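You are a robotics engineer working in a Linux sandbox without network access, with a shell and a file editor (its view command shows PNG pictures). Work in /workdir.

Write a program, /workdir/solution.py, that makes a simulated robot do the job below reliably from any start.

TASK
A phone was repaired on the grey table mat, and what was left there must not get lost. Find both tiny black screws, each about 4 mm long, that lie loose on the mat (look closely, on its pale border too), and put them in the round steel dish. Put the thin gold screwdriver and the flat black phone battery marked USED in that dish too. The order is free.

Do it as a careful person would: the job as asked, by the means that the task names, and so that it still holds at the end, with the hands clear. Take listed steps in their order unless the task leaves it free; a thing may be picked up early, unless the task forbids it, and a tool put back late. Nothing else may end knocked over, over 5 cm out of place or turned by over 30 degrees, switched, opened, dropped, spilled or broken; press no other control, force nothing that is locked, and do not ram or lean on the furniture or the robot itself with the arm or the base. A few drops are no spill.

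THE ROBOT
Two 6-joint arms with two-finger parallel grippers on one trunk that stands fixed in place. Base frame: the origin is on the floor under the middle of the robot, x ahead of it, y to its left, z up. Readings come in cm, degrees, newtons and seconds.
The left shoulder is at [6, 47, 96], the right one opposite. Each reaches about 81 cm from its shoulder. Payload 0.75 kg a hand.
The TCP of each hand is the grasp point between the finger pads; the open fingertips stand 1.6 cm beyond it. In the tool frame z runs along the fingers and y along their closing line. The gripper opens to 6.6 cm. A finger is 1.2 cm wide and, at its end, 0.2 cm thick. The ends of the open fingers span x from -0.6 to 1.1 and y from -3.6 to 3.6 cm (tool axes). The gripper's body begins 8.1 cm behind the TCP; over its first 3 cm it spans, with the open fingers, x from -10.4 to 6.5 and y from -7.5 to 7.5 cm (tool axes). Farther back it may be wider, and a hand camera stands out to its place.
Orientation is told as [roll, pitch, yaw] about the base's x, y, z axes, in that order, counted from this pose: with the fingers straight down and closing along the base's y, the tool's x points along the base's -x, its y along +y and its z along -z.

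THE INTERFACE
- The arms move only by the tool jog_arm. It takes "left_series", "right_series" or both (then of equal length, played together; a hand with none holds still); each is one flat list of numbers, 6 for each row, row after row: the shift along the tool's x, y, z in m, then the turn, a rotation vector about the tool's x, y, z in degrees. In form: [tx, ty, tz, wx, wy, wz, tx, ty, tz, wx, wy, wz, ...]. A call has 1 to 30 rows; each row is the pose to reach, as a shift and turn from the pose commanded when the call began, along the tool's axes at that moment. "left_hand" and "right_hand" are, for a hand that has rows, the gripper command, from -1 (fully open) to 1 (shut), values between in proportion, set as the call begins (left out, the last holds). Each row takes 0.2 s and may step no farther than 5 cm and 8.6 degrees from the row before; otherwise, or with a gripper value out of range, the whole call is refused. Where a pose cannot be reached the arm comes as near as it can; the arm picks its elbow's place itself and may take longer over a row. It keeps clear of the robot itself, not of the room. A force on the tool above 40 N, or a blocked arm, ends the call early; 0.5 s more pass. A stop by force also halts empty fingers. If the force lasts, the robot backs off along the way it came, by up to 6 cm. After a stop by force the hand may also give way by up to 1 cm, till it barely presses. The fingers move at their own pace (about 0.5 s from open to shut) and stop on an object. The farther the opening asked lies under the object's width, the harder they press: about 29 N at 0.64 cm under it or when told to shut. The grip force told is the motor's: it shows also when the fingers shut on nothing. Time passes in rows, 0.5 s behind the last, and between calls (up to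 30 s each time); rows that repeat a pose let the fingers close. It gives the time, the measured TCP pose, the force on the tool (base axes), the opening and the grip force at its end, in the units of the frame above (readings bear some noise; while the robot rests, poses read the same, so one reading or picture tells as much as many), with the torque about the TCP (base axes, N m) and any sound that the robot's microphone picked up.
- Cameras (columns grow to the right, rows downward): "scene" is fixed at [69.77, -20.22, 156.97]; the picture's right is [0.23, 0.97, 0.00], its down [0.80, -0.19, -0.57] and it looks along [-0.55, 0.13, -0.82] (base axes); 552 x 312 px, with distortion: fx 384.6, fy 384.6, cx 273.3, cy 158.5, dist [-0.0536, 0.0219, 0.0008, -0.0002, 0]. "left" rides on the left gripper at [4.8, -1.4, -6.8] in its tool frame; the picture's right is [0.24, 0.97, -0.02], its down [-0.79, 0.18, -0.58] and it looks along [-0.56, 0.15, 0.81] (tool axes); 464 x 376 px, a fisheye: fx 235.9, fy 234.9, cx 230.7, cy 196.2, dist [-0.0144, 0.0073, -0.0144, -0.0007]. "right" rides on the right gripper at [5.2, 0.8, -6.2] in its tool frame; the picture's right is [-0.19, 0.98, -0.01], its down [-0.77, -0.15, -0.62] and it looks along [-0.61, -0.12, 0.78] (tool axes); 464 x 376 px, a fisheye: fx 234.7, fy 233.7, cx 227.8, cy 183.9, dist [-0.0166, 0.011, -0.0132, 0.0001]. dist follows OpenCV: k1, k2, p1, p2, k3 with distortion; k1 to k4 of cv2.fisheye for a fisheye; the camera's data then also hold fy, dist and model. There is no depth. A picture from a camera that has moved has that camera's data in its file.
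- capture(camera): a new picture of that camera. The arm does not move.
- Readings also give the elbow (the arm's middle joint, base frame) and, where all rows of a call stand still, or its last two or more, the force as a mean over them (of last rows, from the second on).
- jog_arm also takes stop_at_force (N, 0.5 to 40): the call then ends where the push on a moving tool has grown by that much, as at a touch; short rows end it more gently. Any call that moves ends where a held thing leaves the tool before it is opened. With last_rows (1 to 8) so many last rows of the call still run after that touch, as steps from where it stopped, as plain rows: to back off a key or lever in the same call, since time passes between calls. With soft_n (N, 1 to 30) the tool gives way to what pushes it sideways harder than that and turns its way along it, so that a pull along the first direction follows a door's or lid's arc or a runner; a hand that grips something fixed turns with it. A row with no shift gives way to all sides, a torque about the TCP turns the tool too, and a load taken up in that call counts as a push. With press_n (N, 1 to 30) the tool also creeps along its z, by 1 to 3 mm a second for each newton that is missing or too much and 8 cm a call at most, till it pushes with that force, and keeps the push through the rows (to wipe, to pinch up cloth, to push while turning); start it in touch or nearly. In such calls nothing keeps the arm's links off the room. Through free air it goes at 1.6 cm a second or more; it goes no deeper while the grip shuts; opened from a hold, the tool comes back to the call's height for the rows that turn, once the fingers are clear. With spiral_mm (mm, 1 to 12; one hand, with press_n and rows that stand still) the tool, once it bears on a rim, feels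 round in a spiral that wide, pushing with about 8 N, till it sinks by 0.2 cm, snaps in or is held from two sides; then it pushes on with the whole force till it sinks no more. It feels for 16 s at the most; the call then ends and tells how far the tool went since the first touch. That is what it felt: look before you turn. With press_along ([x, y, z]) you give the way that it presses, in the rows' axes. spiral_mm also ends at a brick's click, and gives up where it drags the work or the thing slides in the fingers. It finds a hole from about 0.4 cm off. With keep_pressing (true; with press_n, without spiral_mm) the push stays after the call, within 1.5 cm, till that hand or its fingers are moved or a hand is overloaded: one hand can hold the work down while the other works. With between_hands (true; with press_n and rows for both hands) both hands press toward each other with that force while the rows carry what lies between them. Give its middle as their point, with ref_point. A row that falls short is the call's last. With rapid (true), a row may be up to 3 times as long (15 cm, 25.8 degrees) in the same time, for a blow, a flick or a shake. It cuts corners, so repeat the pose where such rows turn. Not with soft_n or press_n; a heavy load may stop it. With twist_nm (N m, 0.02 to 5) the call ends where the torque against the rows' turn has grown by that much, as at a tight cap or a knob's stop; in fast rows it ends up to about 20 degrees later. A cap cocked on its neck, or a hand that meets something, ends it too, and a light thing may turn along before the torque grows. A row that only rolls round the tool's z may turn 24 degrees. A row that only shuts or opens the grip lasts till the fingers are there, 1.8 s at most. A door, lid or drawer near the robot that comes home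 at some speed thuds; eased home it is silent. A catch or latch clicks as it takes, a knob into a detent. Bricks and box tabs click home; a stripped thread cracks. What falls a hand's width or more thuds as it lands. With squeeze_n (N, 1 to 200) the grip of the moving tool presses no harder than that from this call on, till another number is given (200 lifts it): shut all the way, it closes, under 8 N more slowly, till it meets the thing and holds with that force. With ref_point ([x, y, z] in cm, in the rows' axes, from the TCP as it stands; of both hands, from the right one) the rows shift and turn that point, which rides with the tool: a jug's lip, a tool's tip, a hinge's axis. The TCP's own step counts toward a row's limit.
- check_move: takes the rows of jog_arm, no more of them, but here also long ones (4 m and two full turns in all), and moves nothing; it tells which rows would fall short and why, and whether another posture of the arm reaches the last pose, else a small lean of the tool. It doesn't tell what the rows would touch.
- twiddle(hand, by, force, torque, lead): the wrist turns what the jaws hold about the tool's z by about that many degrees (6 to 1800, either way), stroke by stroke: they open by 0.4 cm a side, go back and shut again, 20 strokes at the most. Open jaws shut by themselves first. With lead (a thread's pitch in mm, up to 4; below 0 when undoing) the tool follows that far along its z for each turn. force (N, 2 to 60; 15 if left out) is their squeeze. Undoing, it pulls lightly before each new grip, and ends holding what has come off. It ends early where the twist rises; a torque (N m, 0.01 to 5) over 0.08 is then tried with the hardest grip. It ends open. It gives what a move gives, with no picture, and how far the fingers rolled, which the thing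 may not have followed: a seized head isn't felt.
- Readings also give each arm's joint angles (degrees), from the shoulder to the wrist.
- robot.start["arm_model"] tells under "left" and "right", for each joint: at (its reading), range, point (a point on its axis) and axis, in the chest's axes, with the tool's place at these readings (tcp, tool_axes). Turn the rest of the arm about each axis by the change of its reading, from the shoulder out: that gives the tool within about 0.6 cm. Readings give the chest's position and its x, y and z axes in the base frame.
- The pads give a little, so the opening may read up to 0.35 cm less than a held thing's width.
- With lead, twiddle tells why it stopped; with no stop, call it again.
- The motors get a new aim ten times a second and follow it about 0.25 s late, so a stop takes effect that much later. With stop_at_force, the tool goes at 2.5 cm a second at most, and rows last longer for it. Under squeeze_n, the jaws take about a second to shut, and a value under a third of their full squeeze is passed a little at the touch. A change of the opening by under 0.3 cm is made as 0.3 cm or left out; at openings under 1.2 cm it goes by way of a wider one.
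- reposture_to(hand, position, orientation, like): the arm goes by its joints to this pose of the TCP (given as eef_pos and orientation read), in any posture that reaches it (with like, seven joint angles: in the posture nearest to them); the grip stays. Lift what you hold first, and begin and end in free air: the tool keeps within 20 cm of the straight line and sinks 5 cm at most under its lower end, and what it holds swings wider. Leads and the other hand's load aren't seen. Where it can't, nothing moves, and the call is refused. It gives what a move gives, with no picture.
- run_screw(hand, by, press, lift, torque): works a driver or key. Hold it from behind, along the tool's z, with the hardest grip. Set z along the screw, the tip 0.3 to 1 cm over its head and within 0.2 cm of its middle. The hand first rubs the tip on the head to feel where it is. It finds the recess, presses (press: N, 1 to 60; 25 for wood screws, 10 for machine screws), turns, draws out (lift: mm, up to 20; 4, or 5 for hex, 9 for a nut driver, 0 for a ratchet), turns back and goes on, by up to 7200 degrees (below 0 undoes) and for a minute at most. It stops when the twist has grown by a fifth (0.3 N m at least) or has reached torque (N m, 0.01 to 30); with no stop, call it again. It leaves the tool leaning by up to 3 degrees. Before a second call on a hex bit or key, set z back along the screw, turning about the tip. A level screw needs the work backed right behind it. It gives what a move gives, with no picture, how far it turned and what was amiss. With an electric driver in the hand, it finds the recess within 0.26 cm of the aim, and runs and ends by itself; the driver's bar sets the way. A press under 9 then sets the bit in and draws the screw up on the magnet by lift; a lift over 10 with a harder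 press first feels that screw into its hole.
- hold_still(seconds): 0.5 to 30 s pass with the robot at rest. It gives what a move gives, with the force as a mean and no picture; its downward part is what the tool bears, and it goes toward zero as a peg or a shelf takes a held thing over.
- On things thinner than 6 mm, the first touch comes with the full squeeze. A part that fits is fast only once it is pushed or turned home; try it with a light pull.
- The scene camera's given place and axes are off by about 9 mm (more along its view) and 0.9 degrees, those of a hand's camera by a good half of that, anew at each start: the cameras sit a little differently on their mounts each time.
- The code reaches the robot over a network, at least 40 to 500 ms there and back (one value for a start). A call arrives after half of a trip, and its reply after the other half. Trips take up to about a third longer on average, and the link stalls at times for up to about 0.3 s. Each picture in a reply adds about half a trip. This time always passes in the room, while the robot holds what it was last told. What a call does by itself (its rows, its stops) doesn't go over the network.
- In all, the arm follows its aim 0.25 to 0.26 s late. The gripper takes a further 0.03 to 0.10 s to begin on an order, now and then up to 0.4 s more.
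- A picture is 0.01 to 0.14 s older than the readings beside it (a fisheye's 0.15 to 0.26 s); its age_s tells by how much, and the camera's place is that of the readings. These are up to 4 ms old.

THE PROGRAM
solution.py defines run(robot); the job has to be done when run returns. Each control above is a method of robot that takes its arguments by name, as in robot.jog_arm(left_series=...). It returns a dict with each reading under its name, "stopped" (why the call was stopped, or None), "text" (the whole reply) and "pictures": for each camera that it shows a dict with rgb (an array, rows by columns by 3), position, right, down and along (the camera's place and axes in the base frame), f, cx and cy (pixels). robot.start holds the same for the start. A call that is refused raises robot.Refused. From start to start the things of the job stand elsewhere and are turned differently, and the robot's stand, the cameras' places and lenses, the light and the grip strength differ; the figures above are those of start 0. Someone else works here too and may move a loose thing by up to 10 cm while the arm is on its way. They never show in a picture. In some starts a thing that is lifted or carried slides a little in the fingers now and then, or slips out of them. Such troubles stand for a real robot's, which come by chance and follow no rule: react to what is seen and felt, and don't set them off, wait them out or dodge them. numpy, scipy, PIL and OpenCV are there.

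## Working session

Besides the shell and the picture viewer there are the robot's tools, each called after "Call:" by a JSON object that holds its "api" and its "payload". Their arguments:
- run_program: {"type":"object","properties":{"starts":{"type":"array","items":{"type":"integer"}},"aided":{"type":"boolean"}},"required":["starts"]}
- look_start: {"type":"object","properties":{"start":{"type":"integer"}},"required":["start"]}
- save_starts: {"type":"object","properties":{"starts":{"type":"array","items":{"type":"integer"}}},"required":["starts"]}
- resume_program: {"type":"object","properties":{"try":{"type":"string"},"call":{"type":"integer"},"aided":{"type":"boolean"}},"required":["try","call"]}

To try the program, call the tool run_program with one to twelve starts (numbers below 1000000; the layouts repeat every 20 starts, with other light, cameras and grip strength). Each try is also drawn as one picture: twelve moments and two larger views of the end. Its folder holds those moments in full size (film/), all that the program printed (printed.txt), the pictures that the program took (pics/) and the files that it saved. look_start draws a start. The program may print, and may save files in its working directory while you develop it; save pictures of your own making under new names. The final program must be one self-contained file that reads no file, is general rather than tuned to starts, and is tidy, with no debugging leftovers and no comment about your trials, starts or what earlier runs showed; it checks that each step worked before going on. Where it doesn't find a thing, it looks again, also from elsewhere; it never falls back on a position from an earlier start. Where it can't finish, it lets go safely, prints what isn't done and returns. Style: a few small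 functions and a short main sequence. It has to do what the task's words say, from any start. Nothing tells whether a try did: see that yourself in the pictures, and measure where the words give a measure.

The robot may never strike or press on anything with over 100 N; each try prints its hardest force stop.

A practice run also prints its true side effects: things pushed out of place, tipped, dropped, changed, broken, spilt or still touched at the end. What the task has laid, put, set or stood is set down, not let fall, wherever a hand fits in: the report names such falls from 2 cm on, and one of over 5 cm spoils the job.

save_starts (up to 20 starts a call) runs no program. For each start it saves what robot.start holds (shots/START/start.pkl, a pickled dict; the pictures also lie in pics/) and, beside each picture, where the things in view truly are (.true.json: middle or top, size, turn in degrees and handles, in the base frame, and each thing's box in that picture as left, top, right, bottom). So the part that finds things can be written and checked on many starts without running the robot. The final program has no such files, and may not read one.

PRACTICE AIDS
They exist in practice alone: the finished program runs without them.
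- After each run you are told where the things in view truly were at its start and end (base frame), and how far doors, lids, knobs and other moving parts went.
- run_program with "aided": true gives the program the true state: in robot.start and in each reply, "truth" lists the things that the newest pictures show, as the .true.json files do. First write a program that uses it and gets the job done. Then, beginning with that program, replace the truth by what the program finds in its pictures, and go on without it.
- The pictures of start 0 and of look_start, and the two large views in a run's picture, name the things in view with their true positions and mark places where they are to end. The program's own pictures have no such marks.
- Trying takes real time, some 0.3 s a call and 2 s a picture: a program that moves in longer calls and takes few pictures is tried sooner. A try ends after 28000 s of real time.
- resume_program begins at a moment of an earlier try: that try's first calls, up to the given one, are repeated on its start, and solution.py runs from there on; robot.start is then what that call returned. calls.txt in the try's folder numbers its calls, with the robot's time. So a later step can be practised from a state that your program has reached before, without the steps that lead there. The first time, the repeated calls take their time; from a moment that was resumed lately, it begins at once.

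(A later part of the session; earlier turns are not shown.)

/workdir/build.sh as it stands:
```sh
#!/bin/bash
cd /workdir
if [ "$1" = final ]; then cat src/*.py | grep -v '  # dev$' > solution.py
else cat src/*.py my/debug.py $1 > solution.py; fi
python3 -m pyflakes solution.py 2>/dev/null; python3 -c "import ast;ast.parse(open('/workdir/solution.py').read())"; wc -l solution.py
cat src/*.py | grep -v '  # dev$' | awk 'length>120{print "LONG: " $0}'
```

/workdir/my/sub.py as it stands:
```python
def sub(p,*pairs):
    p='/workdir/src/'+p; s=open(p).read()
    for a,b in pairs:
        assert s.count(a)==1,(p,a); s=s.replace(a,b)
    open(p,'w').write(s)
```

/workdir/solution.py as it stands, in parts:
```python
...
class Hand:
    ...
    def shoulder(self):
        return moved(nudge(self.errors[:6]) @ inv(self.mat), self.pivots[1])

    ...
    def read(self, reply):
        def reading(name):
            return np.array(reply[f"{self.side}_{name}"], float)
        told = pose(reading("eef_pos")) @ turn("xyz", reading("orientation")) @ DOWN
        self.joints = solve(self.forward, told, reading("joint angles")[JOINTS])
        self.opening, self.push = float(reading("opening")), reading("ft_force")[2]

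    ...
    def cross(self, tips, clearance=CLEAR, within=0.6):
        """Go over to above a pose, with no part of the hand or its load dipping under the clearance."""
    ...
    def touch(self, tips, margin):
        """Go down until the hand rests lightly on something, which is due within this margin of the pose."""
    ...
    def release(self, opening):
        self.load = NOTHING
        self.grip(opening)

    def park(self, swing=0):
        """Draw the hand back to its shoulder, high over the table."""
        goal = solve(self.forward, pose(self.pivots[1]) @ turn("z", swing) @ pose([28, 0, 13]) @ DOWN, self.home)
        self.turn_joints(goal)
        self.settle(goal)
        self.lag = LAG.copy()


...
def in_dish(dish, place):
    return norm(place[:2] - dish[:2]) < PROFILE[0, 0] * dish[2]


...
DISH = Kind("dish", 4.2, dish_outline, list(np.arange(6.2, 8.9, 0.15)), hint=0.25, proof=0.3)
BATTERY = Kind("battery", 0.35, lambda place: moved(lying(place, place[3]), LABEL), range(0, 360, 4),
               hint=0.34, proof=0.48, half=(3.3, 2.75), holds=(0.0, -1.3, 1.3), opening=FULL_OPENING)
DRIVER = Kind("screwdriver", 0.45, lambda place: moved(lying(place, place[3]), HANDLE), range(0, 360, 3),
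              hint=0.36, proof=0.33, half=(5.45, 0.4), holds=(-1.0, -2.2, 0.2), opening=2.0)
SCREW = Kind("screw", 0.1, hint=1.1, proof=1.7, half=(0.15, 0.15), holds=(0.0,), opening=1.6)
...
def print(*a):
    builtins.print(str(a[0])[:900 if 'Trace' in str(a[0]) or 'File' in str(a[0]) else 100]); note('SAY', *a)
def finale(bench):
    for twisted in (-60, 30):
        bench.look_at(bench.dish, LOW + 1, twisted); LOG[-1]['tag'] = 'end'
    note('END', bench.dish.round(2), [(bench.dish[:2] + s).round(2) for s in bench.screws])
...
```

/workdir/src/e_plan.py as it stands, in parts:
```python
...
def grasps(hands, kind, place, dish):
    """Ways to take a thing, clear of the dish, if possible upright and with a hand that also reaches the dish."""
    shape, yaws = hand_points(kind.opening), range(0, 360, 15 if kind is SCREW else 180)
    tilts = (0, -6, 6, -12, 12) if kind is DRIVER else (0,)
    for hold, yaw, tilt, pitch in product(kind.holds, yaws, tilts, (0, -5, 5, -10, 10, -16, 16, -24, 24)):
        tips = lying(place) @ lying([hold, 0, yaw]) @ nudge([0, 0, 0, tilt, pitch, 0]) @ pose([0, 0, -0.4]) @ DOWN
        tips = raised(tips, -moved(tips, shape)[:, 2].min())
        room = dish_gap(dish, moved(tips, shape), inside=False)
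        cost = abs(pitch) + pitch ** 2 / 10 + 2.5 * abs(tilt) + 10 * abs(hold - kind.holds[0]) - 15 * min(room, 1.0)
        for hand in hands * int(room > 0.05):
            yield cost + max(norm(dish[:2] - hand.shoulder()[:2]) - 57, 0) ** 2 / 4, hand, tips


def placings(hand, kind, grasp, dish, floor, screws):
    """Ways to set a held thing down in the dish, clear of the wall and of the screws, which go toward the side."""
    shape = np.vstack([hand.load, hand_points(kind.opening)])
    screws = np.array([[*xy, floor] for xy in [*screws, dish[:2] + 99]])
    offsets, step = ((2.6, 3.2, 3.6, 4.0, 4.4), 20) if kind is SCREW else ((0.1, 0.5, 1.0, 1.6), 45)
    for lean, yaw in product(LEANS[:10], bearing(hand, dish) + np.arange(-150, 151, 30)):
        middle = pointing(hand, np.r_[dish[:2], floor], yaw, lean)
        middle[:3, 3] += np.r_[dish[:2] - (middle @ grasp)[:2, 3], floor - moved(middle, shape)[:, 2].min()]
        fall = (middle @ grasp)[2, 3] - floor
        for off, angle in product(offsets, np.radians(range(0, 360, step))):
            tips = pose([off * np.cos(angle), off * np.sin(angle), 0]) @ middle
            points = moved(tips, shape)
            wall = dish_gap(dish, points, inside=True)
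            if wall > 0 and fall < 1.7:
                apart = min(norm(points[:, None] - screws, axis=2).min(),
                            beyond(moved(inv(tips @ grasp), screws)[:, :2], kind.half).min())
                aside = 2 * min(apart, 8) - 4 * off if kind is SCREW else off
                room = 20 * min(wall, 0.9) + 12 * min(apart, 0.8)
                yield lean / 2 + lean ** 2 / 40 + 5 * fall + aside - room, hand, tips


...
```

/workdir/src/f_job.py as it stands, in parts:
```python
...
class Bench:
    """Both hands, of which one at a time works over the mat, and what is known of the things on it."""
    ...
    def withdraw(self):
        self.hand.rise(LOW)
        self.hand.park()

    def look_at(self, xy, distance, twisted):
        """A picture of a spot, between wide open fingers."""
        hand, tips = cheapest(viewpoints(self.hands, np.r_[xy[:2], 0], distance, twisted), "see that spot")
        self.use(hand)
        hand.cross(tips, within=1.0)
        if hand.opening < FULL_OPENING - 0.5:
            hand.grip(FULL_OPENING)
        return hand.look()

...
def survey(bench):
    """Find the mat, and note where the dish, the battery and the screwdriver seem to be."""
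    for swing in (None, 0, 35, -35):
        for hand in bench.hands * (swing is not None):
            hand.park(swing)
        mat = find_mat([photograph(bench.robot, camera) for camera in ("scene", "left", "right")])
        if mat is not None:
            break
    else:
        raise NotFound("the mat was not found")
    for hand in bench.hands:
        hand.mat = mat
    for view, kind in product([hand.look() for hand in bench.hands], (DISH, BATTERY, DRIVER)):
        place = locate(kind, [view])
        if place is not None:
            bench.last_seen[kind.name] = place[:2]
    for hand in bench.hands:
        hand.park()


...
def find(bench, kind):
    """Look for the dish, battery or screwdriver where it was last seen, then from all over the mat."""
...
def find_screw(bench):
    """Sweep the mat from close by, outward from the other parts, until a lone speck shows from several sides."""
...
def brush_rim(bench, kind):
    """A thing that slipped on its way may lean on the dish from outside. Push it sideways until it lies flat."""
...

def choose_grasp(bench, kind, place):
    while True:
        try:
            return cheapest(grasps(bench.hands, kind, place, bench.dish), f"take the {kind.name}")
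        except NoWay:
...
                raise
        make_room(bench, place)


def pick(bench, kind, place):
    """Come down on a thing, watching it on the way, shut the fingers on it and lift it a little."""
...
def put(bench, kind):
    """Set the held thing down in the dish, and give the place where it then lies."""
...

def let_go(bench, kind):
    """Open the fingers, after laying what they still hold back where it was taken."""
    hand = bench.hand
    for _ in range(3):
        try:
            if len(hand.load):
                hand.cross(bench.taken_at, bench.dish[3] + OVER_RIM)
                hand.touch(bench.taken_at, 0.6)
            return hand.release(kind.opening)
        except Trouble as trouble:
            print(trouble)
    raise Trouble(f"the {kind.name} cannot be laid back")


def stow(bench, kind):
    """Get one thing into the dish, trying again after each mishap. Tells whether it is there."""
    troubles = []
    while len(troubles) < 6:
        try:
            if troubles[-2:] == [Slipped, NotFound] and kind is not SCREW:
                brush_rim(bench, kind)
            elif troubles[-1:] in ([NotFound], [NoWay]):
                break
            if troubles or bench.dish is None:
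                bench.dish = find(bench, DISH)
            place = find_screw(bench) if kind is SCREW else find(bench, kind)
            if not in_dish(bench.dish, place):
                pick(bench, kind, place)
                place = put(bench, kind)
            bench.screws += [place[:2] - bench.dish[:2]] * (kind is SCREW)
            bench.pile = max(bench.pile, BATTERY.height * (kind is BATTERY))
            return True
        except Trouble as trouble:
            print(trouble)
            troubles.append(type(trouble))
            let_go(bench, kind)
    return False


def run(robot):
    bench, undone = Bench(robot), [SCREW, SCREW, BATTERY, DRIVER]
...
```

```bash
cd /workdir/my && python3 - <<'E'
from sub import sub
s=open('/workdir/src/f_job.py').read()
a=s.index('def let_go(')
s=s[:a]+'''def let_go(bench, kind):
    """Open the fingers, after laying what they still hold back where it was taken."""
    hand = bench.hand
    for _ in range(3):
        with suppress(Trouble):
            if len(hand.load):
                hand.cross(bench.taken_at, bench.dish[3] + OVER_RIM)
                hand.touch(bench.taken_at, 0.6)
            break
    hand.release(kind.opening)


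def stow(bench, kind):
    """Find a thing and set it down in the dish, unless it lies there already."""
    place = find_screw(bench) if kind is SCREW else find(bench, kind)
    if not in_dish(bench.dish, place):
        pick(bench, kind, place)
        place = put(bench, kind)
    if kind is SCREW:
        bench.screws.append(place[:2] - bench.dish[:2])
    if kind is BATTERY:
        bench.pile = BATTERY.height


def keep_trying(bench, kind):
    """Stow a thing, beginning afresh after each mishap. Tells whether it is in the dish."""
    troubles = []
    while len(troubles) < 6 and NoWay not in troubles and troubles.count(NotFound) <= troubles.count(Slipped):
        try:
            if troubles[-1:] == [NotFound] and kind is not SCREW:
                brush_rim(bench, kind)
            if troubles or bench.dish is None:
                bench.dish = find(bench, DISH)
            stow(bench, kind)
            return True
        except Trouble as trouble:
            print(trouble)
            troubles.append(type(trouble))
            let_go(bench, kind)
    return False


def run(robot):
    bench, undone = Bench(robot), [SCREW, SCREW, BATTERY, DRIVER]
    try:
        survey(bench)
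        for kind in undone * 3:    # what fails at first may work once the other things are out of the way
            if kind in undone and keep_trying(bench, kind):
                undone.remove(kind)
        finale(bench)  # dev
    except Trouble as trouble:
        print(trouble)
    with suppress(Trouble):
        bench.withdraw()
    print("Not done: " + ", ".join(kind.name for kind in undone) if undone else "All four things are in the dish.")


'''
open('/workdir/src/f_job.py','w').write(s)
sub('f_job.py',
('''        for hand in bench.hands * (swing is not None):
            hand.park(swing)
''','''        if swing is not None:
            bench.park(swing)
'''),
('''    for hand in bench.hands:
        hand.park()
''','''    bench.park()
'''),
('''    def look_at(self''','''    def park(self, swing=0):
        for hand in self.hands:
            hand.park(swing)

    def look_at(self'''),
('''def choose_grasp(bench, kind, place):
''','''def choose_grasp(bench, kind, place):
    """The hand and the pose with which to take a thing. Room is made if the dish leaves none."""
'''))
sub('e_plan.py',
('''        for hand in hands * int(room > 0.05):
            yield cost + max(norm(dish[:2] - hand.shoulder()[:2]) - 57, 0) ** 2 / 4, hand, tips
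''','''        if room > 0.05:
            for hand in hands:
                yield cost + max(norm(dish[:2] - hand.shoulder()[:2]) - 57, 0) ** 2 / 4, hand, tips
'''),
('''    offsets, step = ((2.6, 3.2, 3.6, 4.0, 4.4), 20) if kind is SCREW else ((0.1, 0.5, 1.0, 1.6), 45)
''','''    offsets, step = ((2.6, 3.2, 3.6, 4.0, 4.4), 20) if kind is SCREW else ((0.1, 0.5, 1.0, 1.6), 45)
    berth = (0.7, 0.7) if kind is SCREW else kind.half    # two screws have to be told apart
'''),
('screws)[:, :2], kind.half).min())','screws)[:, :2], berth).min())'))
E
cd .. && ./build.sh final && sed -i -e :a -e '/^\n*$/{$d;N;ba' -e '}' solution.py && grep -n "note(\|dev\b\|truth\|open(" solution.py; sed -n '/looking round/,/^def let_go/p' solution.py; cd my; timeout 500 python3 t23.py 1 | tail -8 | cut -c1-200
```

```text
1059 solution.py
# ---------------------------------------------------------------- looking round

class Bench:
    """Both hands, of which one at a time works over the mat, and what is known of the things on it."""

    def __init__(self, robot):
        self.robot, self.hands = robot, [Hand(robot, side) for side in ("right", "left")]
        self.dish, self.last_seen = None, {}
        self.screws, self.pile = [], 0.0          # in the dish: the screws, from its middle, and the height of the rest
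        self.tried = np.zeros(FINE.shape, int)    # how often each spot of the mat was taken for a screw
        self.sweeps, self.dish_shift = 0, np.zeros(2)
        self.grasp = self.taken_at = None         # the held thing from the fingertips, and where these took it

    @property
    def hand(self):
        return self.hands[0]

    def use(self, hand):
        """Make this hand the one at work. It learns its errors from high up before it comes near anything."""
        if hand is not self.hand:
            self.withdraw()
            self.hands.reverse()
        spots = sorted(product((-9, 0, 9), (-16, -6, 6, 16), [0]), key=lambda spot: norm(spot - hand.shoulder()))
        for spot, twisted in zip(np.array(spots), (-50, 20, -20, 50) * 3):
            if hand.mat_sightings >= 4 and hand.fingers_found:
                return
            with suppress(NoWay):
                hand.go(cheapest(viewpoints([hand], spot, HIGH, twisted), "see the mat")[1], within=2)
                hand.look()
        raise Trouble(f"the {hand.side} camera does not find the mat and the fingers")

    def withdraw(self):
        self.hand.rise(LOW)
        self.hand.park()

    def park(self, swing=0):
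        for hand in self.hands:
            hand.park(swing)

    def look_at(self, xy, distance, twisted):
        """A picture of a spot, between wide open fingers."""
        hand, tips = cheapest(viewpoints(self.hands, np.r_[xy[:2], 0], distance, twisted), "see that spot")
        self.use(hand)
        hand.cross(tips, within=1.0)
        if hand.opening < FULL_OPENING - 0.5:
            hand.grip(FULL_OPENING)
        return hand.look()

    def look_twice(self, xy, distance):
        return [self.look_at(xy, distance, twisted) for twisted in (-50, 20)]


def survey(bench):
    """Find the mat, and note where the dish, the battery and the screwdriver seem to be."""
    for swing in (None, 0, 35, -35):
        if swing is not None:
            bench.park(swing)
        mat = find_mat([photograph(bench.robot, camera) for camera in ("scene", "left", "right")])
        if mat is not None:
            break
    else:
        raise NotFound("the mat was not found")
    for hand in bench.hands:
        hand.mat = mat
    for view, kind in product([hand.look() for hand in bench.hands], (DISH, BATTERY, DRIVER)):
        place = locate(kind, [view])
        if place is not None:
            bench.last_seen[kind.name] = place[:2]
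    bench.park()


def spot_in(views, kind, dish):
    """Where the views show the dish, battery or screwdriver, on the mat or in the dish; else None."""
    place = locate(kind, views)
    if kind is DISH or (place is not None and not in_dish(dish, place)):
        return place
    place = locate(kind, views, dish_floor(dish) + 0.1)
    return place if place is not None and in_dish(dish, place) else None


def find(bench, kind):
    """Look for the dish, battery or screwdriver where it was last seen, then from all over the mat."""
    last = bench.last_seen.get(kind.name, np.zeros(2))
    for station in [None, *sorted(product((-14, -3, 8), (-23, -8, 8, 23)), key=lambda spot: norm(spot - last))]:
        with suppress(NoWay):
            hint = last if station is None else spot_in([bench.look_at(station, HIGH, -20)], kind, bench.dish)
            place = None if hint is None else spot_in(bench.look_twice(hint, 13), kind, bench.dish)
            if place is not None:
                bench.last_seen[kind.name] = place[:2]
                return place
    raise NotFound(f"the {kind.name} was not found")


def find_screw(bench):
    """Sweep the mat from close by, outward from the other parts, until a lone speck shows from several sides."""
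    origin = bench.last_seen.get("screw", bench.last_seen.get("battery", bench.dish[:2]))
    stations = [origin, *np.array(list(product(np.arange(-15.5, 19, 5.5), np.arange(-25, 26, 8.3))))]
    evidence, untried = np.zeros((3, *FINE.shape)), (beyond(FINE.xy, MAT, 1.5) < -0.4) & (bench.tried < 4)
    twisted, bench.sweeps = (-40, -15, 30)[bench.sweeps % 3], bench.sweeps + 1
    while stations:
        with suppress(NoWay):
            evidence += specks(bench.look_at(stations.pop(0), LOW, twisted), FINE, 0, bench.dish)
            score, xy = FINE.peak(speck_scores(evidence) * untried)
            if score > SCREW.hint:
                near = norm(FINE.xy - xy, axis=2) < 0.5
                untried[near], bench.tried[near] = False, bench.tried[near] + 1
                evidence += sum(specks(view, FINE, 0, bench.dish) for view in bench.look_twice(xy, LOW))
                score, xy = FINE.peak(speck_scores(evidence) * near)
                if score > SCREW.hint:
                    bench.last_seen["screw"] = xy
                    return np.r_[xy, 0, SCREW.height]
        stations.sort(key=lambda spot: norm(spot - origin) + norm(spot - bench.hand.tips()[:2, 3]) / 2)
    return find_screw_in_dish(bench)


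def find_screw_in_dish(bench):
    """A screw that is nowhere on the mat may have slipped into the dish."""
    dish, floor = bench.dish, dish_floor(bench.dish)
    scores = speck_scores(sum(specks(view, FINE, floor) for view in bench.look_twice(dish, LOW)))
    for known in [np.zeros(2), *bench.screws]:    # the very middle of the dish glints like a screw
        scores[norm(FINE.xy - dish[:2] - known, axis=2) < 0.6] = 0
    score, xy = FINE.peak(scores * (norm(FINE.xy - dish[:2], axis=2) < PROFILE[0, 0] * dish[2]))
    if score < SCREW.hint:
        raise NotFound("a screw was not found")
    return np.r_[xy, 0, floor + SCREW.height]


# ---------------------------------------------------------------- the job

def push(bench, start, way):
    """Lower the fingertips to a point by the dish's wall, and move them slowly along a level way."""
    yaw = direction(start[:2] + way / 2 - bench.dish[:2])
    hand, tips = cheapest(strokes(bench.hands, start, way, yaw), "push there")
    bench.use(hand)
    hand.cross(tips)
    hand.grip(1.6)
    hand.descend(tips, 0)
    for share in (1, 1 - 1 / norm(way)):
        hand.glide(hand.goal(pose([*(share * way), 0]) @ tips), pace=0.6)


def make_room(bench, place):
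    """Draw the dish about 2 cm away from a thing that lies too close to it for the fingers."""
    dish, away = bench.dish, unit(bench.dish[:2] - place[:2])
    if norm(bench.dish_shift + 2 * away) > 4.4:
        raise NoWay("the dish is in the way and may not be shifted any farther")
    push(bench, np.r_[dish[:2] + (PROFILE[1, 0] * dish[2] - 2.4) * away, dish_floor(dish) + 1.2], 3.4 * away)
    bench.dish = find(bench, DISH)
    bench.dish_shift += bench.dish[:2] - dish[:2]
    if norm(bench.dish[:2] - dish[:2]) < 0.5:
        raise Trouble("the dish did not give way")


def brush_rim(bench, kind):
    """A thing that slipped on its way may lean on the dish from outside. Push it sideways until it lies flat."""
    dish, outward = bench.dish, unit(bench.taken_at[:2, 3] - bench.dish[:2])
    middle, along = dish[:2] + (dish[2] + 2.2) * outward, outward[::-1] * [1, -1]
    along = min(along, -along, key=lambda way: (beyond(middle + 9 * way, MAT) > -5, way[0]))
    bench.last_seen[kind.name] = middle + 6 * along
    push(bench, np.r_[middle - 7 * along, 1.5], 11 * along)


def choose_grasp(bench, kind, place):
    """The hand and the pose with which to take a thing. Room is made if the dish leaves none."""
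    while True:
        try:
            return cheapest(grasps(bench.hands, kind, place, bench.dish), f"take the {kind.name}")
        except NoWay:
            if norm(place[:2] - bench.dish[:2]) > bench.dish[2] + 7:
                raise
        make_room(bench, place)


def pick(bench, kind, place):
    """Come down on a thing, watching it on the way, shut the fingers on it and lift it a little."""
    hand, tips = choose_grasp(bench, kind, place)
    grasp, views = inv(tips) @ lying(place), []
    bench.use(hand)
    hand.cross(above(tips, LOW))
    hand.grip(max(kind.opening, 3.3))
    for height in (5.0, 2.5):
        hand.descend(lying(place) @ inv(grasp), height)
        views.append(hand.look())
        seen = sight(kind, views if kind is SCREW else views[-1:], place)
        place = place if seen is None else seen
    if seen is None and kind is not SCREW:    # from straight above, a screw can shine just like the mat
        raise Trouble(f"the {kind.name} is no longer where it was seen")
    hand.grip(kind.opening)
    hand.touch(lying(place) @ inv(grasp), 0.45)
    if kind is SCREW:    # gently, yet not before the fingers are nearly shut, since they rub on the mat
        hand.grip(0.3)
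        hand.grip(0, squeeze=6)
    else:
        hand.grip(0)
    if abs(hand.opening - 2 * kind.half[1]) > 0.4:
        raise Trouble(f"the fingers did not get the {kind.name}")
    corners = list(product(np.linspace(-1, 1, 5), (-1, 1), [0]))
    bench.grasp, bench.taken_at, hand.load = grasp, hand.tips(), moved(grasp, np.multiply(corners, [*kind.half, 0]))
    hand.rise(2.5)
    if hand.opening < SHUT and sight(kind, [hand.look()], place) is not None:    # a screw can sink into the pads
        raise Trouble(f"the {kind.name} stayed on the mat")


def put(bench, kind):
    """Set the held thing down in the dish, and give the place where it then lies."""
    hand, dish = bench.hand, bench.dish
    floor, screws = dish_floor(dish) + bench.pile * (kind is not SCREW), [dish[:2] + xy for xy in bench.screws]
    tips = cheapest(placings(hand, kind, bench.grasp, dish, floor, screws), f"set the {kind.name} down")[1]
    hand.cross(tips, dish[3] + OVER_RIM)
    seen = sight(DISH, [hand.look()], dish)
    if seen is None or norm(seen[:2] - dish[:2]) > 0.7:
        raise Trouble("the dish is no longer where it was seen")
    hand.touch(tips, 0.6)
    thing, views = hand.tips() @ bench.grasp, []
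    felt, on_floor = hand.opening > SHUT, hand.tips()[2, 3] > dish_floor(dish) / 2
    hand.release(kind.opening)
    for height in (5.0, 7.5):
        hand.rise(height)
        views.append(hand.look())
    place = np.r_[thing[:2, 3], direction(thing[:, 0]), floor + kind.height]
    seen = sight(kind, views, place)
    if seen is None and kind is SCREW and felt:    # the dish's glints can hide a screw
        seen = place
    if seen is None or not in_dish(dish, seen) or not on_floor:
        bench.last_seen[kind.name] = place[:2]
        raise Trouble(f"the {kind.name} is not seen in the dish where it was set down")
    return seen


def let_go(bench, kind):
14 r 0/59>8/59 o4.4 g9.0 1s | r 5/59>8/58 o4.4 g1.4 1s | r 0/80>16/53 o0.5 g0.8 0s | l 0/96>0/69 o0.1 g3.6 0s
15 r 0/118>0/102 o4.4 g9.0 1s | r 0/109>0/100 o4.4 g2.8 1s | r 0/99>0/88 o0.5 g0.8 0s | r 5/43>0/87 o1.0 g1.1 0s
16 l 0/59>0/104 o3.6 g9.0 1s | l 0/72>0/102 o3.6 g2.3 1s | l 5/43>0/91 o1.0 g0.6 0s | l 0/109>0/92 o0.1 g1.0 0s
17 r 0/81>0/69 o4.4 g9.0 1s | r 5/88>0/68 o4.4 g1.4 1s | r 0/90>4/57 o0.1 g0.9 0s | l 0/102>16/62 o1.0 g1.1 0s
18 r 0/83>0/68 o4.4 g9.0 1s | r 0/120>0/68 o4.4 g1.3 1s | r 0/110>4/56 o0.1 g0.9 0s | l 0/73>32/52 o1.6 g2.3 0s
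19 r 16/78>0/81 o4.0 g9.0 1s | r 0/127>0/78 o4.0 g2.5 1s | r 0/121>0/62 o1.0 g1.0 0s | l 0/86>20/56 o1.0 g1.2 0s
Counter()
Counter()
```

```bash
cd /workdir && wc -l solution.py && cat solution.py | sed -n 1,400p
```

```text
1057 solution.py
"""Put two tiny screws, a used battery and a screwdriver from a table mat into a steel dish.

The print on the mat tells where each picture was truly taken, and the outline of the fingers tells
where they truly stand before their camera. So all work is done in the mat's frame: cm and degrees,
origin in the middle of its top, x across it, y along it, z up. Poses are 4 x 4 matrices.
"""
from collections import namedtuple
from contextlib import suppress
from copy import copy
from itertools import product

import cv2
import numpy as np
from numpy.linalg import inv, norm
from scipy import fft, ndimage
from scipy.optimize import lsq_linear
from scipy.spatial.transform import Rotation

TABLE_HEIGHTS = (77.0, 72.0, 82.0)        # first guesses only; the height is measured
MAT, PANEL = (19.5, 29.7), (14.25, 24.7)  # half sizes of the mat and of its grey panel
HIGH, LOW, CLEAR = 17.0, 7.0, 6.3         # the fingertips' heights for an overview, a close look and crossing the mat
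OVER_RIM = 1.1                            # how much higher than the dish a thing is carried
FULL_OPENING = 6.6


# ---------------------------------------------------------------- geometry

def pose(position=(0, 0, 0), axes=np.eye(3)):
    matrix = np.eye(4)
    matrix[:3, :3], matrix[:3, 3] = axes, position
    return matrix


def turn(axes, degrees):
    return pose(axes=Rotation.from_euler(axes, degrees, degrees=True).as_matrix())


def nudge(change):
    """The pose for six numbers: a shift and a rotation vector."""
    return pose(change[:3], cv2.Rodrigues(np.radians(change[3:]))[0])


def twist(matrix):
    """The six numbers of a pose, as nudge takes them."""
    return np.r_[matrix[:3, 3], Rotation.from_matrix(matrix[:3, :3]).as_rotvec(degrees=True)]


def lying(place, height=0.0):
    """The pose of something level at (x, y, yaw)."""
    return nudge([place[0], place[1], height, 0, 0, place[2]])


def raised(matrix, height):
    return pose([0, 0, height]) @ matrix


def above(matrix, height):
    """The pose, raised if it is lower than this height."""
    return raised(matrix, max(height - matrix[2, 3], 0))


def moved(matrix, points):
    return np.asarray(points) @ matrix[:3, :3].T + matrix[:3, 3]


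def edges(corners, step):
    """Short pieces (n x 2 x 3) along a line of corners; seen by a camera, the paler side is on their right."""
    corners = np.asarray(corners, float)
    run = np.r_[0, np.cumsum(norm(np.diff(corners, axis=0), axis=1))]
    at = np.arange(step / 2, run[-1] - 0.02, step)[:, None] + [0, 0.02]
    return np.dstack([np.interp(at, run, column) for column in corners.T])


def oval(x, y, half_x, half_y, z=0.0, step=0.4):
    angle = np.radians(np.arange(0, 361, 2))
    return edges(np.c_[x + half_x * np.cos(angle), y + half_y * np.sin(angle), z + 0 * angle], step)


def oblong(half_x, half_y, radius, z=0.0, step=0.4):
    angle = np.radians(np.arange(0.5, 361))
    rays = np.c_[np.cos(angle), np.sin(angle)]
    return edges(np.c_[np.sign(rays) * [half_x - radius, half_y - radius] + radius * rays, z + 0 * angle], step)


def beyond(xy, half, radius=0.0):
    """How far points lie outside a rounded oblong about the origin; negative inside."""
    over = np.abs(xy) - np.subtract(half, radius)
    return norm(np.maximum(over, 0), axis=-1) + np.minimum(over.max(axis=-1), 0) - radius


def mat_print():
    """Edges of the mat's print: the grey panel and, on it, a plate, a spoon and a fork's handle."""
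    bowl = oval(-2.88, 5.66, 2.16, -1.62)
    handles = [edges([[2.9 + 1.6 * side, y - side * half, 0], [2.9 - 1.6 * side, y - side * half, 0]], 0.4)
               for y, half in ((5.69, 0.6), (-6.96, 0.55)) for side in (1, -1)]
    return np.vstack([oblong(*PANEL, 2.3), oval(1.03, -0.5, 3.66, -3.68), bowl[bowl[:, 0, 0] < -1.2], *handles])


def finger_edges(opening):
    """The outline of both fingers as their camera sees it, in the fingertips' frame."""
    lines = [([[-2.44, 0.53, -5.5], [-0.54, 0.015, -0.15]], 0.25), ([[-0.41, 0, 0], [0.44, 0, 0]], 0.085),
             ([[0.5, 0.25, -0.08], [1.09, 1.505, -3.0]], 0.18)]
    return np.vstack([edges((np.add(ends, [0, opening / 2, 0]) * [1, side, 1])[::-side], step)
                      for ends, step in lines for side in (1, -1)])


def finger_hulls(opening):
    """Points round each of the two fingers (2 x n x 3), in the fingertips' frame."""
    one = [[x, opening / 2 + y, -up] for up in np.arange(0, 6.1, 0.5)
           for x in (-0.5 - 0.36 * up, 0.5 + 0.2 * up + 0.45 * max(up - 3.5, 0)) for y in (0, 0.22 + 0.43 * up)]
    return np.array([one, np.multiply(one, [1, -1, 1])])


def hand_points(opening):
    """Points round the fingers, the gripper's body and its camera, in the fingertips' frame."""
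    return np.vstack([*finger_hulls(opening), *product((-3.5, 3), (-7.5, -4, 0, 4, 7.5), [-9.7]),
                      *product((-11.5, -7), (-2.5, 2.5), [-9.7]), *product((3.5, 6.8), (-3.5, 0, 3.5), [-7.0])])


PRINT = mat_print()
DOWN = turn("y", 180)            # fingers straight down
TIPS = pose([0.37, 0, 1.66])     # the middle between the fingers' ends, from the TCP


class Grid:
    """A raster of square cells on a level plane; rows run along x."""

    def __init__(self, low, high, cell):
        self.low, self.cell = np.array(low, float), cell
        self.xy = np.dstack(np.meshgrid(*(np.arange(a, b, cell) for a, b in zip(low, high)), indexing="ij"))
        self.shape = self.xy.shape[:2]

    def points(self, z):
        return np.dstack([self.xy, np.full(self.shape, z)])

    def peak(self, values):
        at = np.unravel_index(np.argmax(values), self.shape)
        return values[at], self.xy[at]


# ---------------------------------------------------------------- pictures

def blurred(image, sigma):
    return cv2.GaussianBlur(image.astype(np.float32), (0, 0), sigma)


def slopes(image):
    return np.dstack([cv2.Sobel(image, cv2.CV_32F, *order) / 8 for order in ((1, 0), (0, 1))])


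def sample(image, pixels, outside=0.0, how=cv2.INTER_LINEAR):
    return cv2.remap(image, pixels.astype(np.float32), None, how, borderValue=(outside,) * 4)


class View:
    """A picture with its lens and the pose of its camera."""

    def __init__(self, picture):
        self.lens = picture
        self.rgb = np.asarray(picture["rgb"], np.float32)
        self.grey = blurred(self.rgb @ [0.5, 0.25, 0.25], 0.8)
        axes = np.c_[picture["right"], picture["down"], picture["along"]]
        self.told = self.pose = pose(picture["position"], Rotation.from_matrix(axes).as_matrix())
        self.clear = np.ones(self.grey.shape, np.float32)    # 0 where the hand or the lens mount hides the room

    def golden(self):
        """The same view, in which gold is pale and all else is dark."""
        view, smooth = copy(self), blurred(self.rgb, 0.8) + 8
        view.grey = blurred(np.minimum(100 * smooth[..., 1] / smooth[..., 2], 145), 0.6)
        return view

    def image_of(self, points):
        """Pixels of points in the camera's own frame; far outside the picture where the lens doesn't reach."""
        x, y, z = np.moveaxis(points, -1, 0)
        k, off_axis = self.lens["dist"], np.hypot(x, y) + 1e-9
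        angle = np.arctan2(off_axis, z)
        if self.lens["model"] == "fisheye":
            radius, limit = angle * np.polyval([k[3], k[2], k[1], k[0], 1], angle ** 2), 1.4
        else:
            radius, limit = np.tan(angle) * np.polyval([k[4], k[1], k[0], 1], np.tan(angle) ** 2), 0.95
        scale = np.where(angle < limit, radius, 4.0) / off_axis
        return np.stack([self.lens["cx"] + self.lens["f"] * x * scale,
                         self.lens["cy"] + self.lens["fy"] * y * scale], axis=-1)

    def pixels(self, points):
        return self.image_of(moved(inv(self.pose), points))

    def from_above(self, image, grid, z):
        """An image of this view laid onto a grid at height z; NaN where it isn't seen."""
        pixels = self.pixels(grid.points(z))
        flat = sample(image, pixels, np.nan)
        flat[sample(self.clear, pixels) < 0.99] = np.nan
        return flat

    def cover(self, solids, margin):
        """Mask of the pixels that convex solids hide."""
        mask = np.zeros(self.grey.shape, np.uint8)
        for points in solids:
            cv2.fillConvexPoly(mask, cv2.convexHull(np.round(self.pixels(points)).astype(np.int32)), 1)
        return cv2.dilate(mask, np.ones((2 * margin + 1,) * 2, np.uint8)) > 0


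def photograph(robot, camera):
    return View(robot.capture(camera=camera)["pictures"][camera])


def nearest_edges(view, pieces, reach, sided):
    """Look across each piece (in pixels) for a parallel edge. Gives the normals, the distances and which were found."""
    along = pieces[:, 1] - pieces[:, 0]
    along /= norm(along, axis=1, keepdims=True) + 1e-9
    normal = along[:, ::-1] * [-1, 1]
    offsets = np.arange(-np.ceil(reach) - 1, np.ceil(reach) + 1.1, 0.5)
    pixels = pieces[:, :1] + offsets[:, None] * normal[:, None]
    slope = sample(slopes(view.grey), pixels, how=cv2.INTER_CUBIC)
    across, aslant = np.einsum("nok,nk->no", slope, normal), np.einsum("nok,nk->no", slope, along)
    across = across if sided else np.abs(across)
    contrast = across / (sample(view.grey, pixels) + 20) * (sample(view.clear, pixels) > 0.99)
    before, here, after = across[:, :-2], across[:, 1:-1], across[:, 2:]
    crest = ((contrast > 0.03) & (np.abs(aslant) < 0.35 * across))[:, 1:-1] & (here >= before) & (here > after)
    merit = crest * (np.minimum(contrast, 0.15) * np.exp(-(offsets / reach) ** 2))[:, 1:-1]
    best = np.arange(len(pieces)), merit.argmax(axis=1)
    fine = (before - after)[best] / np.minimum((before - 2 * here + after)[best], -1e-6) / 4
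    return normal, offsets[best[1] + 1] + fine, merit[best] > 0


Fit = namedtuple("Fit", "values covariance matched")


def fit_edges(view, outline, prior, covariance, sided=True, first=None):
    """Refine the values for which outline(values), edges in the camera's frame, lies on the picture's edges."""
    values, firmness = np.array(prior if first is None else first, float), inv(covariance)
    reach = None
    for _ in range(10):
        pieces = view.image_of(outline(values))
        shifts = np.dstack([(view.image_of(outline(values + step)[:, 0]) - pieces[:, 0]) / 0.01
                            for step in 0.01 * np.eye(len(values))])
        inside = sample(view.clear, pieces[:, :1])[:, 0] > 0
        if not inside.any():
            return Fit(np.array(prior, float), covariance, inside)
        if reach is None:
            doubt = np.sqrt(np.einsum("nki,ij,nkj->n", shifts[inside], covariance, shifts[inside]))
            reach = np.clip(1.5 * np.median(doubt), 4, 35)
        normal, gap, found = nearest_edges(view, pieces, reach, sided)
        effect, step = np.einsum("nk,nki->ni", normal, shifts) * inside[:, None], np.zeros(len(values))
        for scale in (reach, reach / 2, reach / 3):
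            weight = found * inside / (scale * (1 + ((gap - effect @ step) / scale) ** 2)) ** 2
            total = effect.T * weight @ effect + firmness
            step = np.linalg.solve(total, effect.T @ (weight * gap) - firmness @ (values - prior))
        values, reach = values + step, max(0.7 * reach, 2)
    return Fit(values, inv(total), found & inside & (np.abs(gap - effect @ step) < 0.8))


def edge_field(view, grid, z, order):
    """Directions of a view's edges on a grid, as complex numbers; order 2 forgets which side is the paler one."""
    flat = view.from_above(np.log(view.grey + 20), grid, z)
    slope = np.nan_to_num(slopes(flat)) @ [1j, 1]
    return np.minimum(np.abs(slope) / 0.1, 1) * np.exp(1j * order * np.angle(slope))


def match_outlines(field, grid, outlines, order):
    """For each outline, a map of how well it agrees with an edge field when centred on each cell."""
    size = [fft.next_fast_len(n + int(np.abs(outlines[0]).max() / grid.cell) + 8) for n in grid.shape]
    spectrum = fft.fft2(ndimage.gaussian_filter(field, 1.0), size)
    for outline in outlines:
        stencil = np.zeros(size, complex)
        normals = np.angle((outline[:, 1, :2] - outline[:, 0, :2]) @ [-1j, 1])
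        np.add.at(stencil, tuple(np.round(outline[:, 0, :2] / grid.cell).astype(int).T), np.exp(1j * order * normals))
        yield fft.ifft2(spectrum * fft.fft2(stencil).conj()).real[:grid.shape[0], :grid.shape[1]] / len(outline)


def guess_mats(views, height):
    """The likeliest poses of the mat (base frame): by each view alone, and by all together."""
    grid, yaws = Grid((-10, -130), (130, 130), 0.7), range(0, 360, 4)
    outlines = [moved(turn("z", yaw), PRINT) for yaw in yaws]
    fields = [edge_field(view, grid, height, 1) for view in views]
    for field in [*fields, ndimage.gaussian_filter(sum(fields), 1.2)]:
        peaks = [(*grid.peak(scores), yaw) for scores, yaw in zip(match_outlines(field, grid, outlines, 1), yaws)]
        for _ in range(3):
            _, xy, yaw = max(peaks, key=lambda peak: peak[0])
            peaks = [(score * (norm(other - xy) > 8), other, angle) for score, other, angle in peaks]
            yield from (lying([*xy, yaw + flip], height) for flip in (0, 180))


def find_mat(views):
    """The mat's pose in the base frame, on which the views agree best, or None."""
    doubt = np.diag([2.0, 2.0, 2.0, 2.0, 2.0, 4.0]) ** 2
    for height in TABLE_HEIGHTS:
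        rated = []
        for guess in guess_mats(views, height):
            fits = [fit_edges(view, lambda x: moved(inv(view.told) @ guess @ nudge(x), PRINT), np.zeros(6), doubt)
                    for view in views]
            support = [max(fit.matched.sum() - 50, 1e-3) for fit in fits]
            change = np.average([fit.values for fit in fits], axis=0, weights=support)
            rated.append((sum(support), guess @ lying(change[[0, 1, 5]], change[2])))
        support, mat = max(rated, key=lambda entry: entry[0])
        if support > 230:
            return mat
    return None


# ---------------------------------------------------------------- arms

JOINTS = [0, 1, 3, 4, 5, 6]    # of the seven readings: swivel, shoulder, elbow, forearm, wrist, roll
LAG = np.array([[-0.16, -1.5, -0.45, -0.15, -0.2, -0.2],    # by how much a joint trails its command, turning back
                [0.16, 0.4, 0.45, 0.15, 0.2, 0.2]])         # and turning forward
LAG_SPREAD = np.array([0.6, 1.8, 0.8, 0.8, 0.8, 1.0])
PLAY = np.array([0.1, 0.5, 0.6, 0.25, 0.25, 0.5])           # a joint is not turned back for less than this
LEAST_ELBOW, STRAIGHT_ELBOW, STRETCHED_ELBOW = 22.0, 42.0, 58.0
WRIST = np.array([0, 0, -21.6])                             # in the fingertips' frame
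ERROR_SIZES = np.array([1.2] * 3 + [2.5] * 3 + [0.5, 0.8, 0.8, 1.5, 1.5, 2.0] + [0.4] * 3 + [0.5] * 3)
ERROR_DRIFT = np.array([0.03, 0.03, 0, 0, 0, 0.03] + [0] * 6 + [0.03] * 3 + [0.06] * 3)    # the mat may creep
SHUT = 0.06                                                 # a smaller opening feels empty
NOTHING = np.zeros((0, 3))


class Trouble(Exception):
    """A step did not work."""


class Stopped(Trouble):
    """The robot ended a move early."""


class Slipped(Trouble):
    """A held thing left the fingers."""


class NoWay(Trouble):
    """No arm can take a pose that would do."""


class NotFound(Trouble):
    """A thing was looked for everywhere in vain."""


def solve(forward, target, joints, low=-np.inf, high=np.inf):
    """The joint angles near the given ones for which forward comes closest to the target pose."""
    for _ in range(30):
        back = inv(forward(joints))
        effect = np.array([twist(back @ forward(joints + step)) / 0.01 for step in 0.01 * np.eye(6)]).T
        step = lsq_linear(effect, twist(back @ target), (low - joints, high - joints), method="bvls").x
        joints = (joints + step * 15 / max(np.abs(step[:5]).max(), 15) + 180) % 360 - 180
        if np.abs(step).max() < 0.01:
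            break
    return joints


class Hand:
    """An arm with its gripper and camera. Each picture of the mat teaches it the errors of its readings."""

    def __init__(self, robot, side):
        self.robot, self.side, self.mat = robot, side, np.eye(4)
        model, chest = robot.start["arm_model"][side], np.array(robot.start["chest position"])
        self.home, limits, self.axes = (np.array(model[key])[JOINTS] for key in ("at", "range", "axis"))
        self.low, self.high = limits[:, 0] + 2, limits[:, 1] - 2
        self.low[2] = LEAST_ELBOW
        self.pivots = np.array(model["point"])[JOINTS] + chest
        self.home_pose = pose(model["tcp"] + chest, Rotation.from_matrix(np.transpose(model["tool_axes"])).as_matrix())
        self.mount = inv(self.home_pose) @ View(robot.start["pictures"][side]).told
        self.errors, self.doubt = np.zeros(18), np.diag(ERROR_SIZES ** 2)    # of the base, the joints and the camera
        self.fingers = inv(self.mount) @ TIPS                                # the fingertips in the camera's frame
        self.aim, self.lag = self.home.copy(), LAG.copy()                    # the joints as last commanded
        self.heading = np.zeros(6, int)                                      # 1 where a joint last turned forward
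        self.load = NOTHING                                                  # points of a held thing, from the tips
        self.mat_sightings, self.fingers_found, self.stalled = 0, False, False
        self.read(robot.start)

    def forward(self, joints):
        """The TCP in the base frame, as the robot would read it."""
        result = np.eye(4)
        for axis, pivot, angle in zip(self.axes, self.pivots, np.radians(joints - self.home)):
            rotation = cv2.Rodrigues(axis * angle)[0]
            result = result @ pose(pivot - rotation @ pivot, rotation)
        return result @ self.home_pose

    def camera(self, joints, errors):
        return nudge(errors[:6]) @ inv(self.mat) @ self.forward(joints + errors[6:12]) @ self.mount @ nudge(errors[12:])

    def tips(self, joints=None):
        """The true pose of the fingertips over the mat."""
        return self.camera(self.joints if joints is None else joints, self.errors) @ self.fingers

    def shoulder(self):
        return moved(nudge(self.errors[:6]) @ inv(self.mat), self.pivots[1])

    def goal(self, tips):
        """The joint angles that bring the fingertips closest to this pose."""
        joints = solve(self.tips, tips, self.joints, np.r_[self.low[:5], -np.inf], np.r_[self.high[:5], np.inf])
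        return np.clip(joints, self.low, self.high)

    def reaches(self, tips):
        joints = self.goal(tips)
        spare = np.minimum(joints - self.low, self.high - joints).min()
        return spare > 6 and np.allclose(self.tips(joints), tips, atol=0.02)

    def read(self, reply):
        def reading(name):
            return np.array(reply[f"{self.side}_{name}"], float)
        told = pose(reading("eef_pos")) @ turn("xyz", reading("orientation")) @ DOWN
        self.joints = solve(self.forward, told, reading("joint angles")[JOINTS])
```

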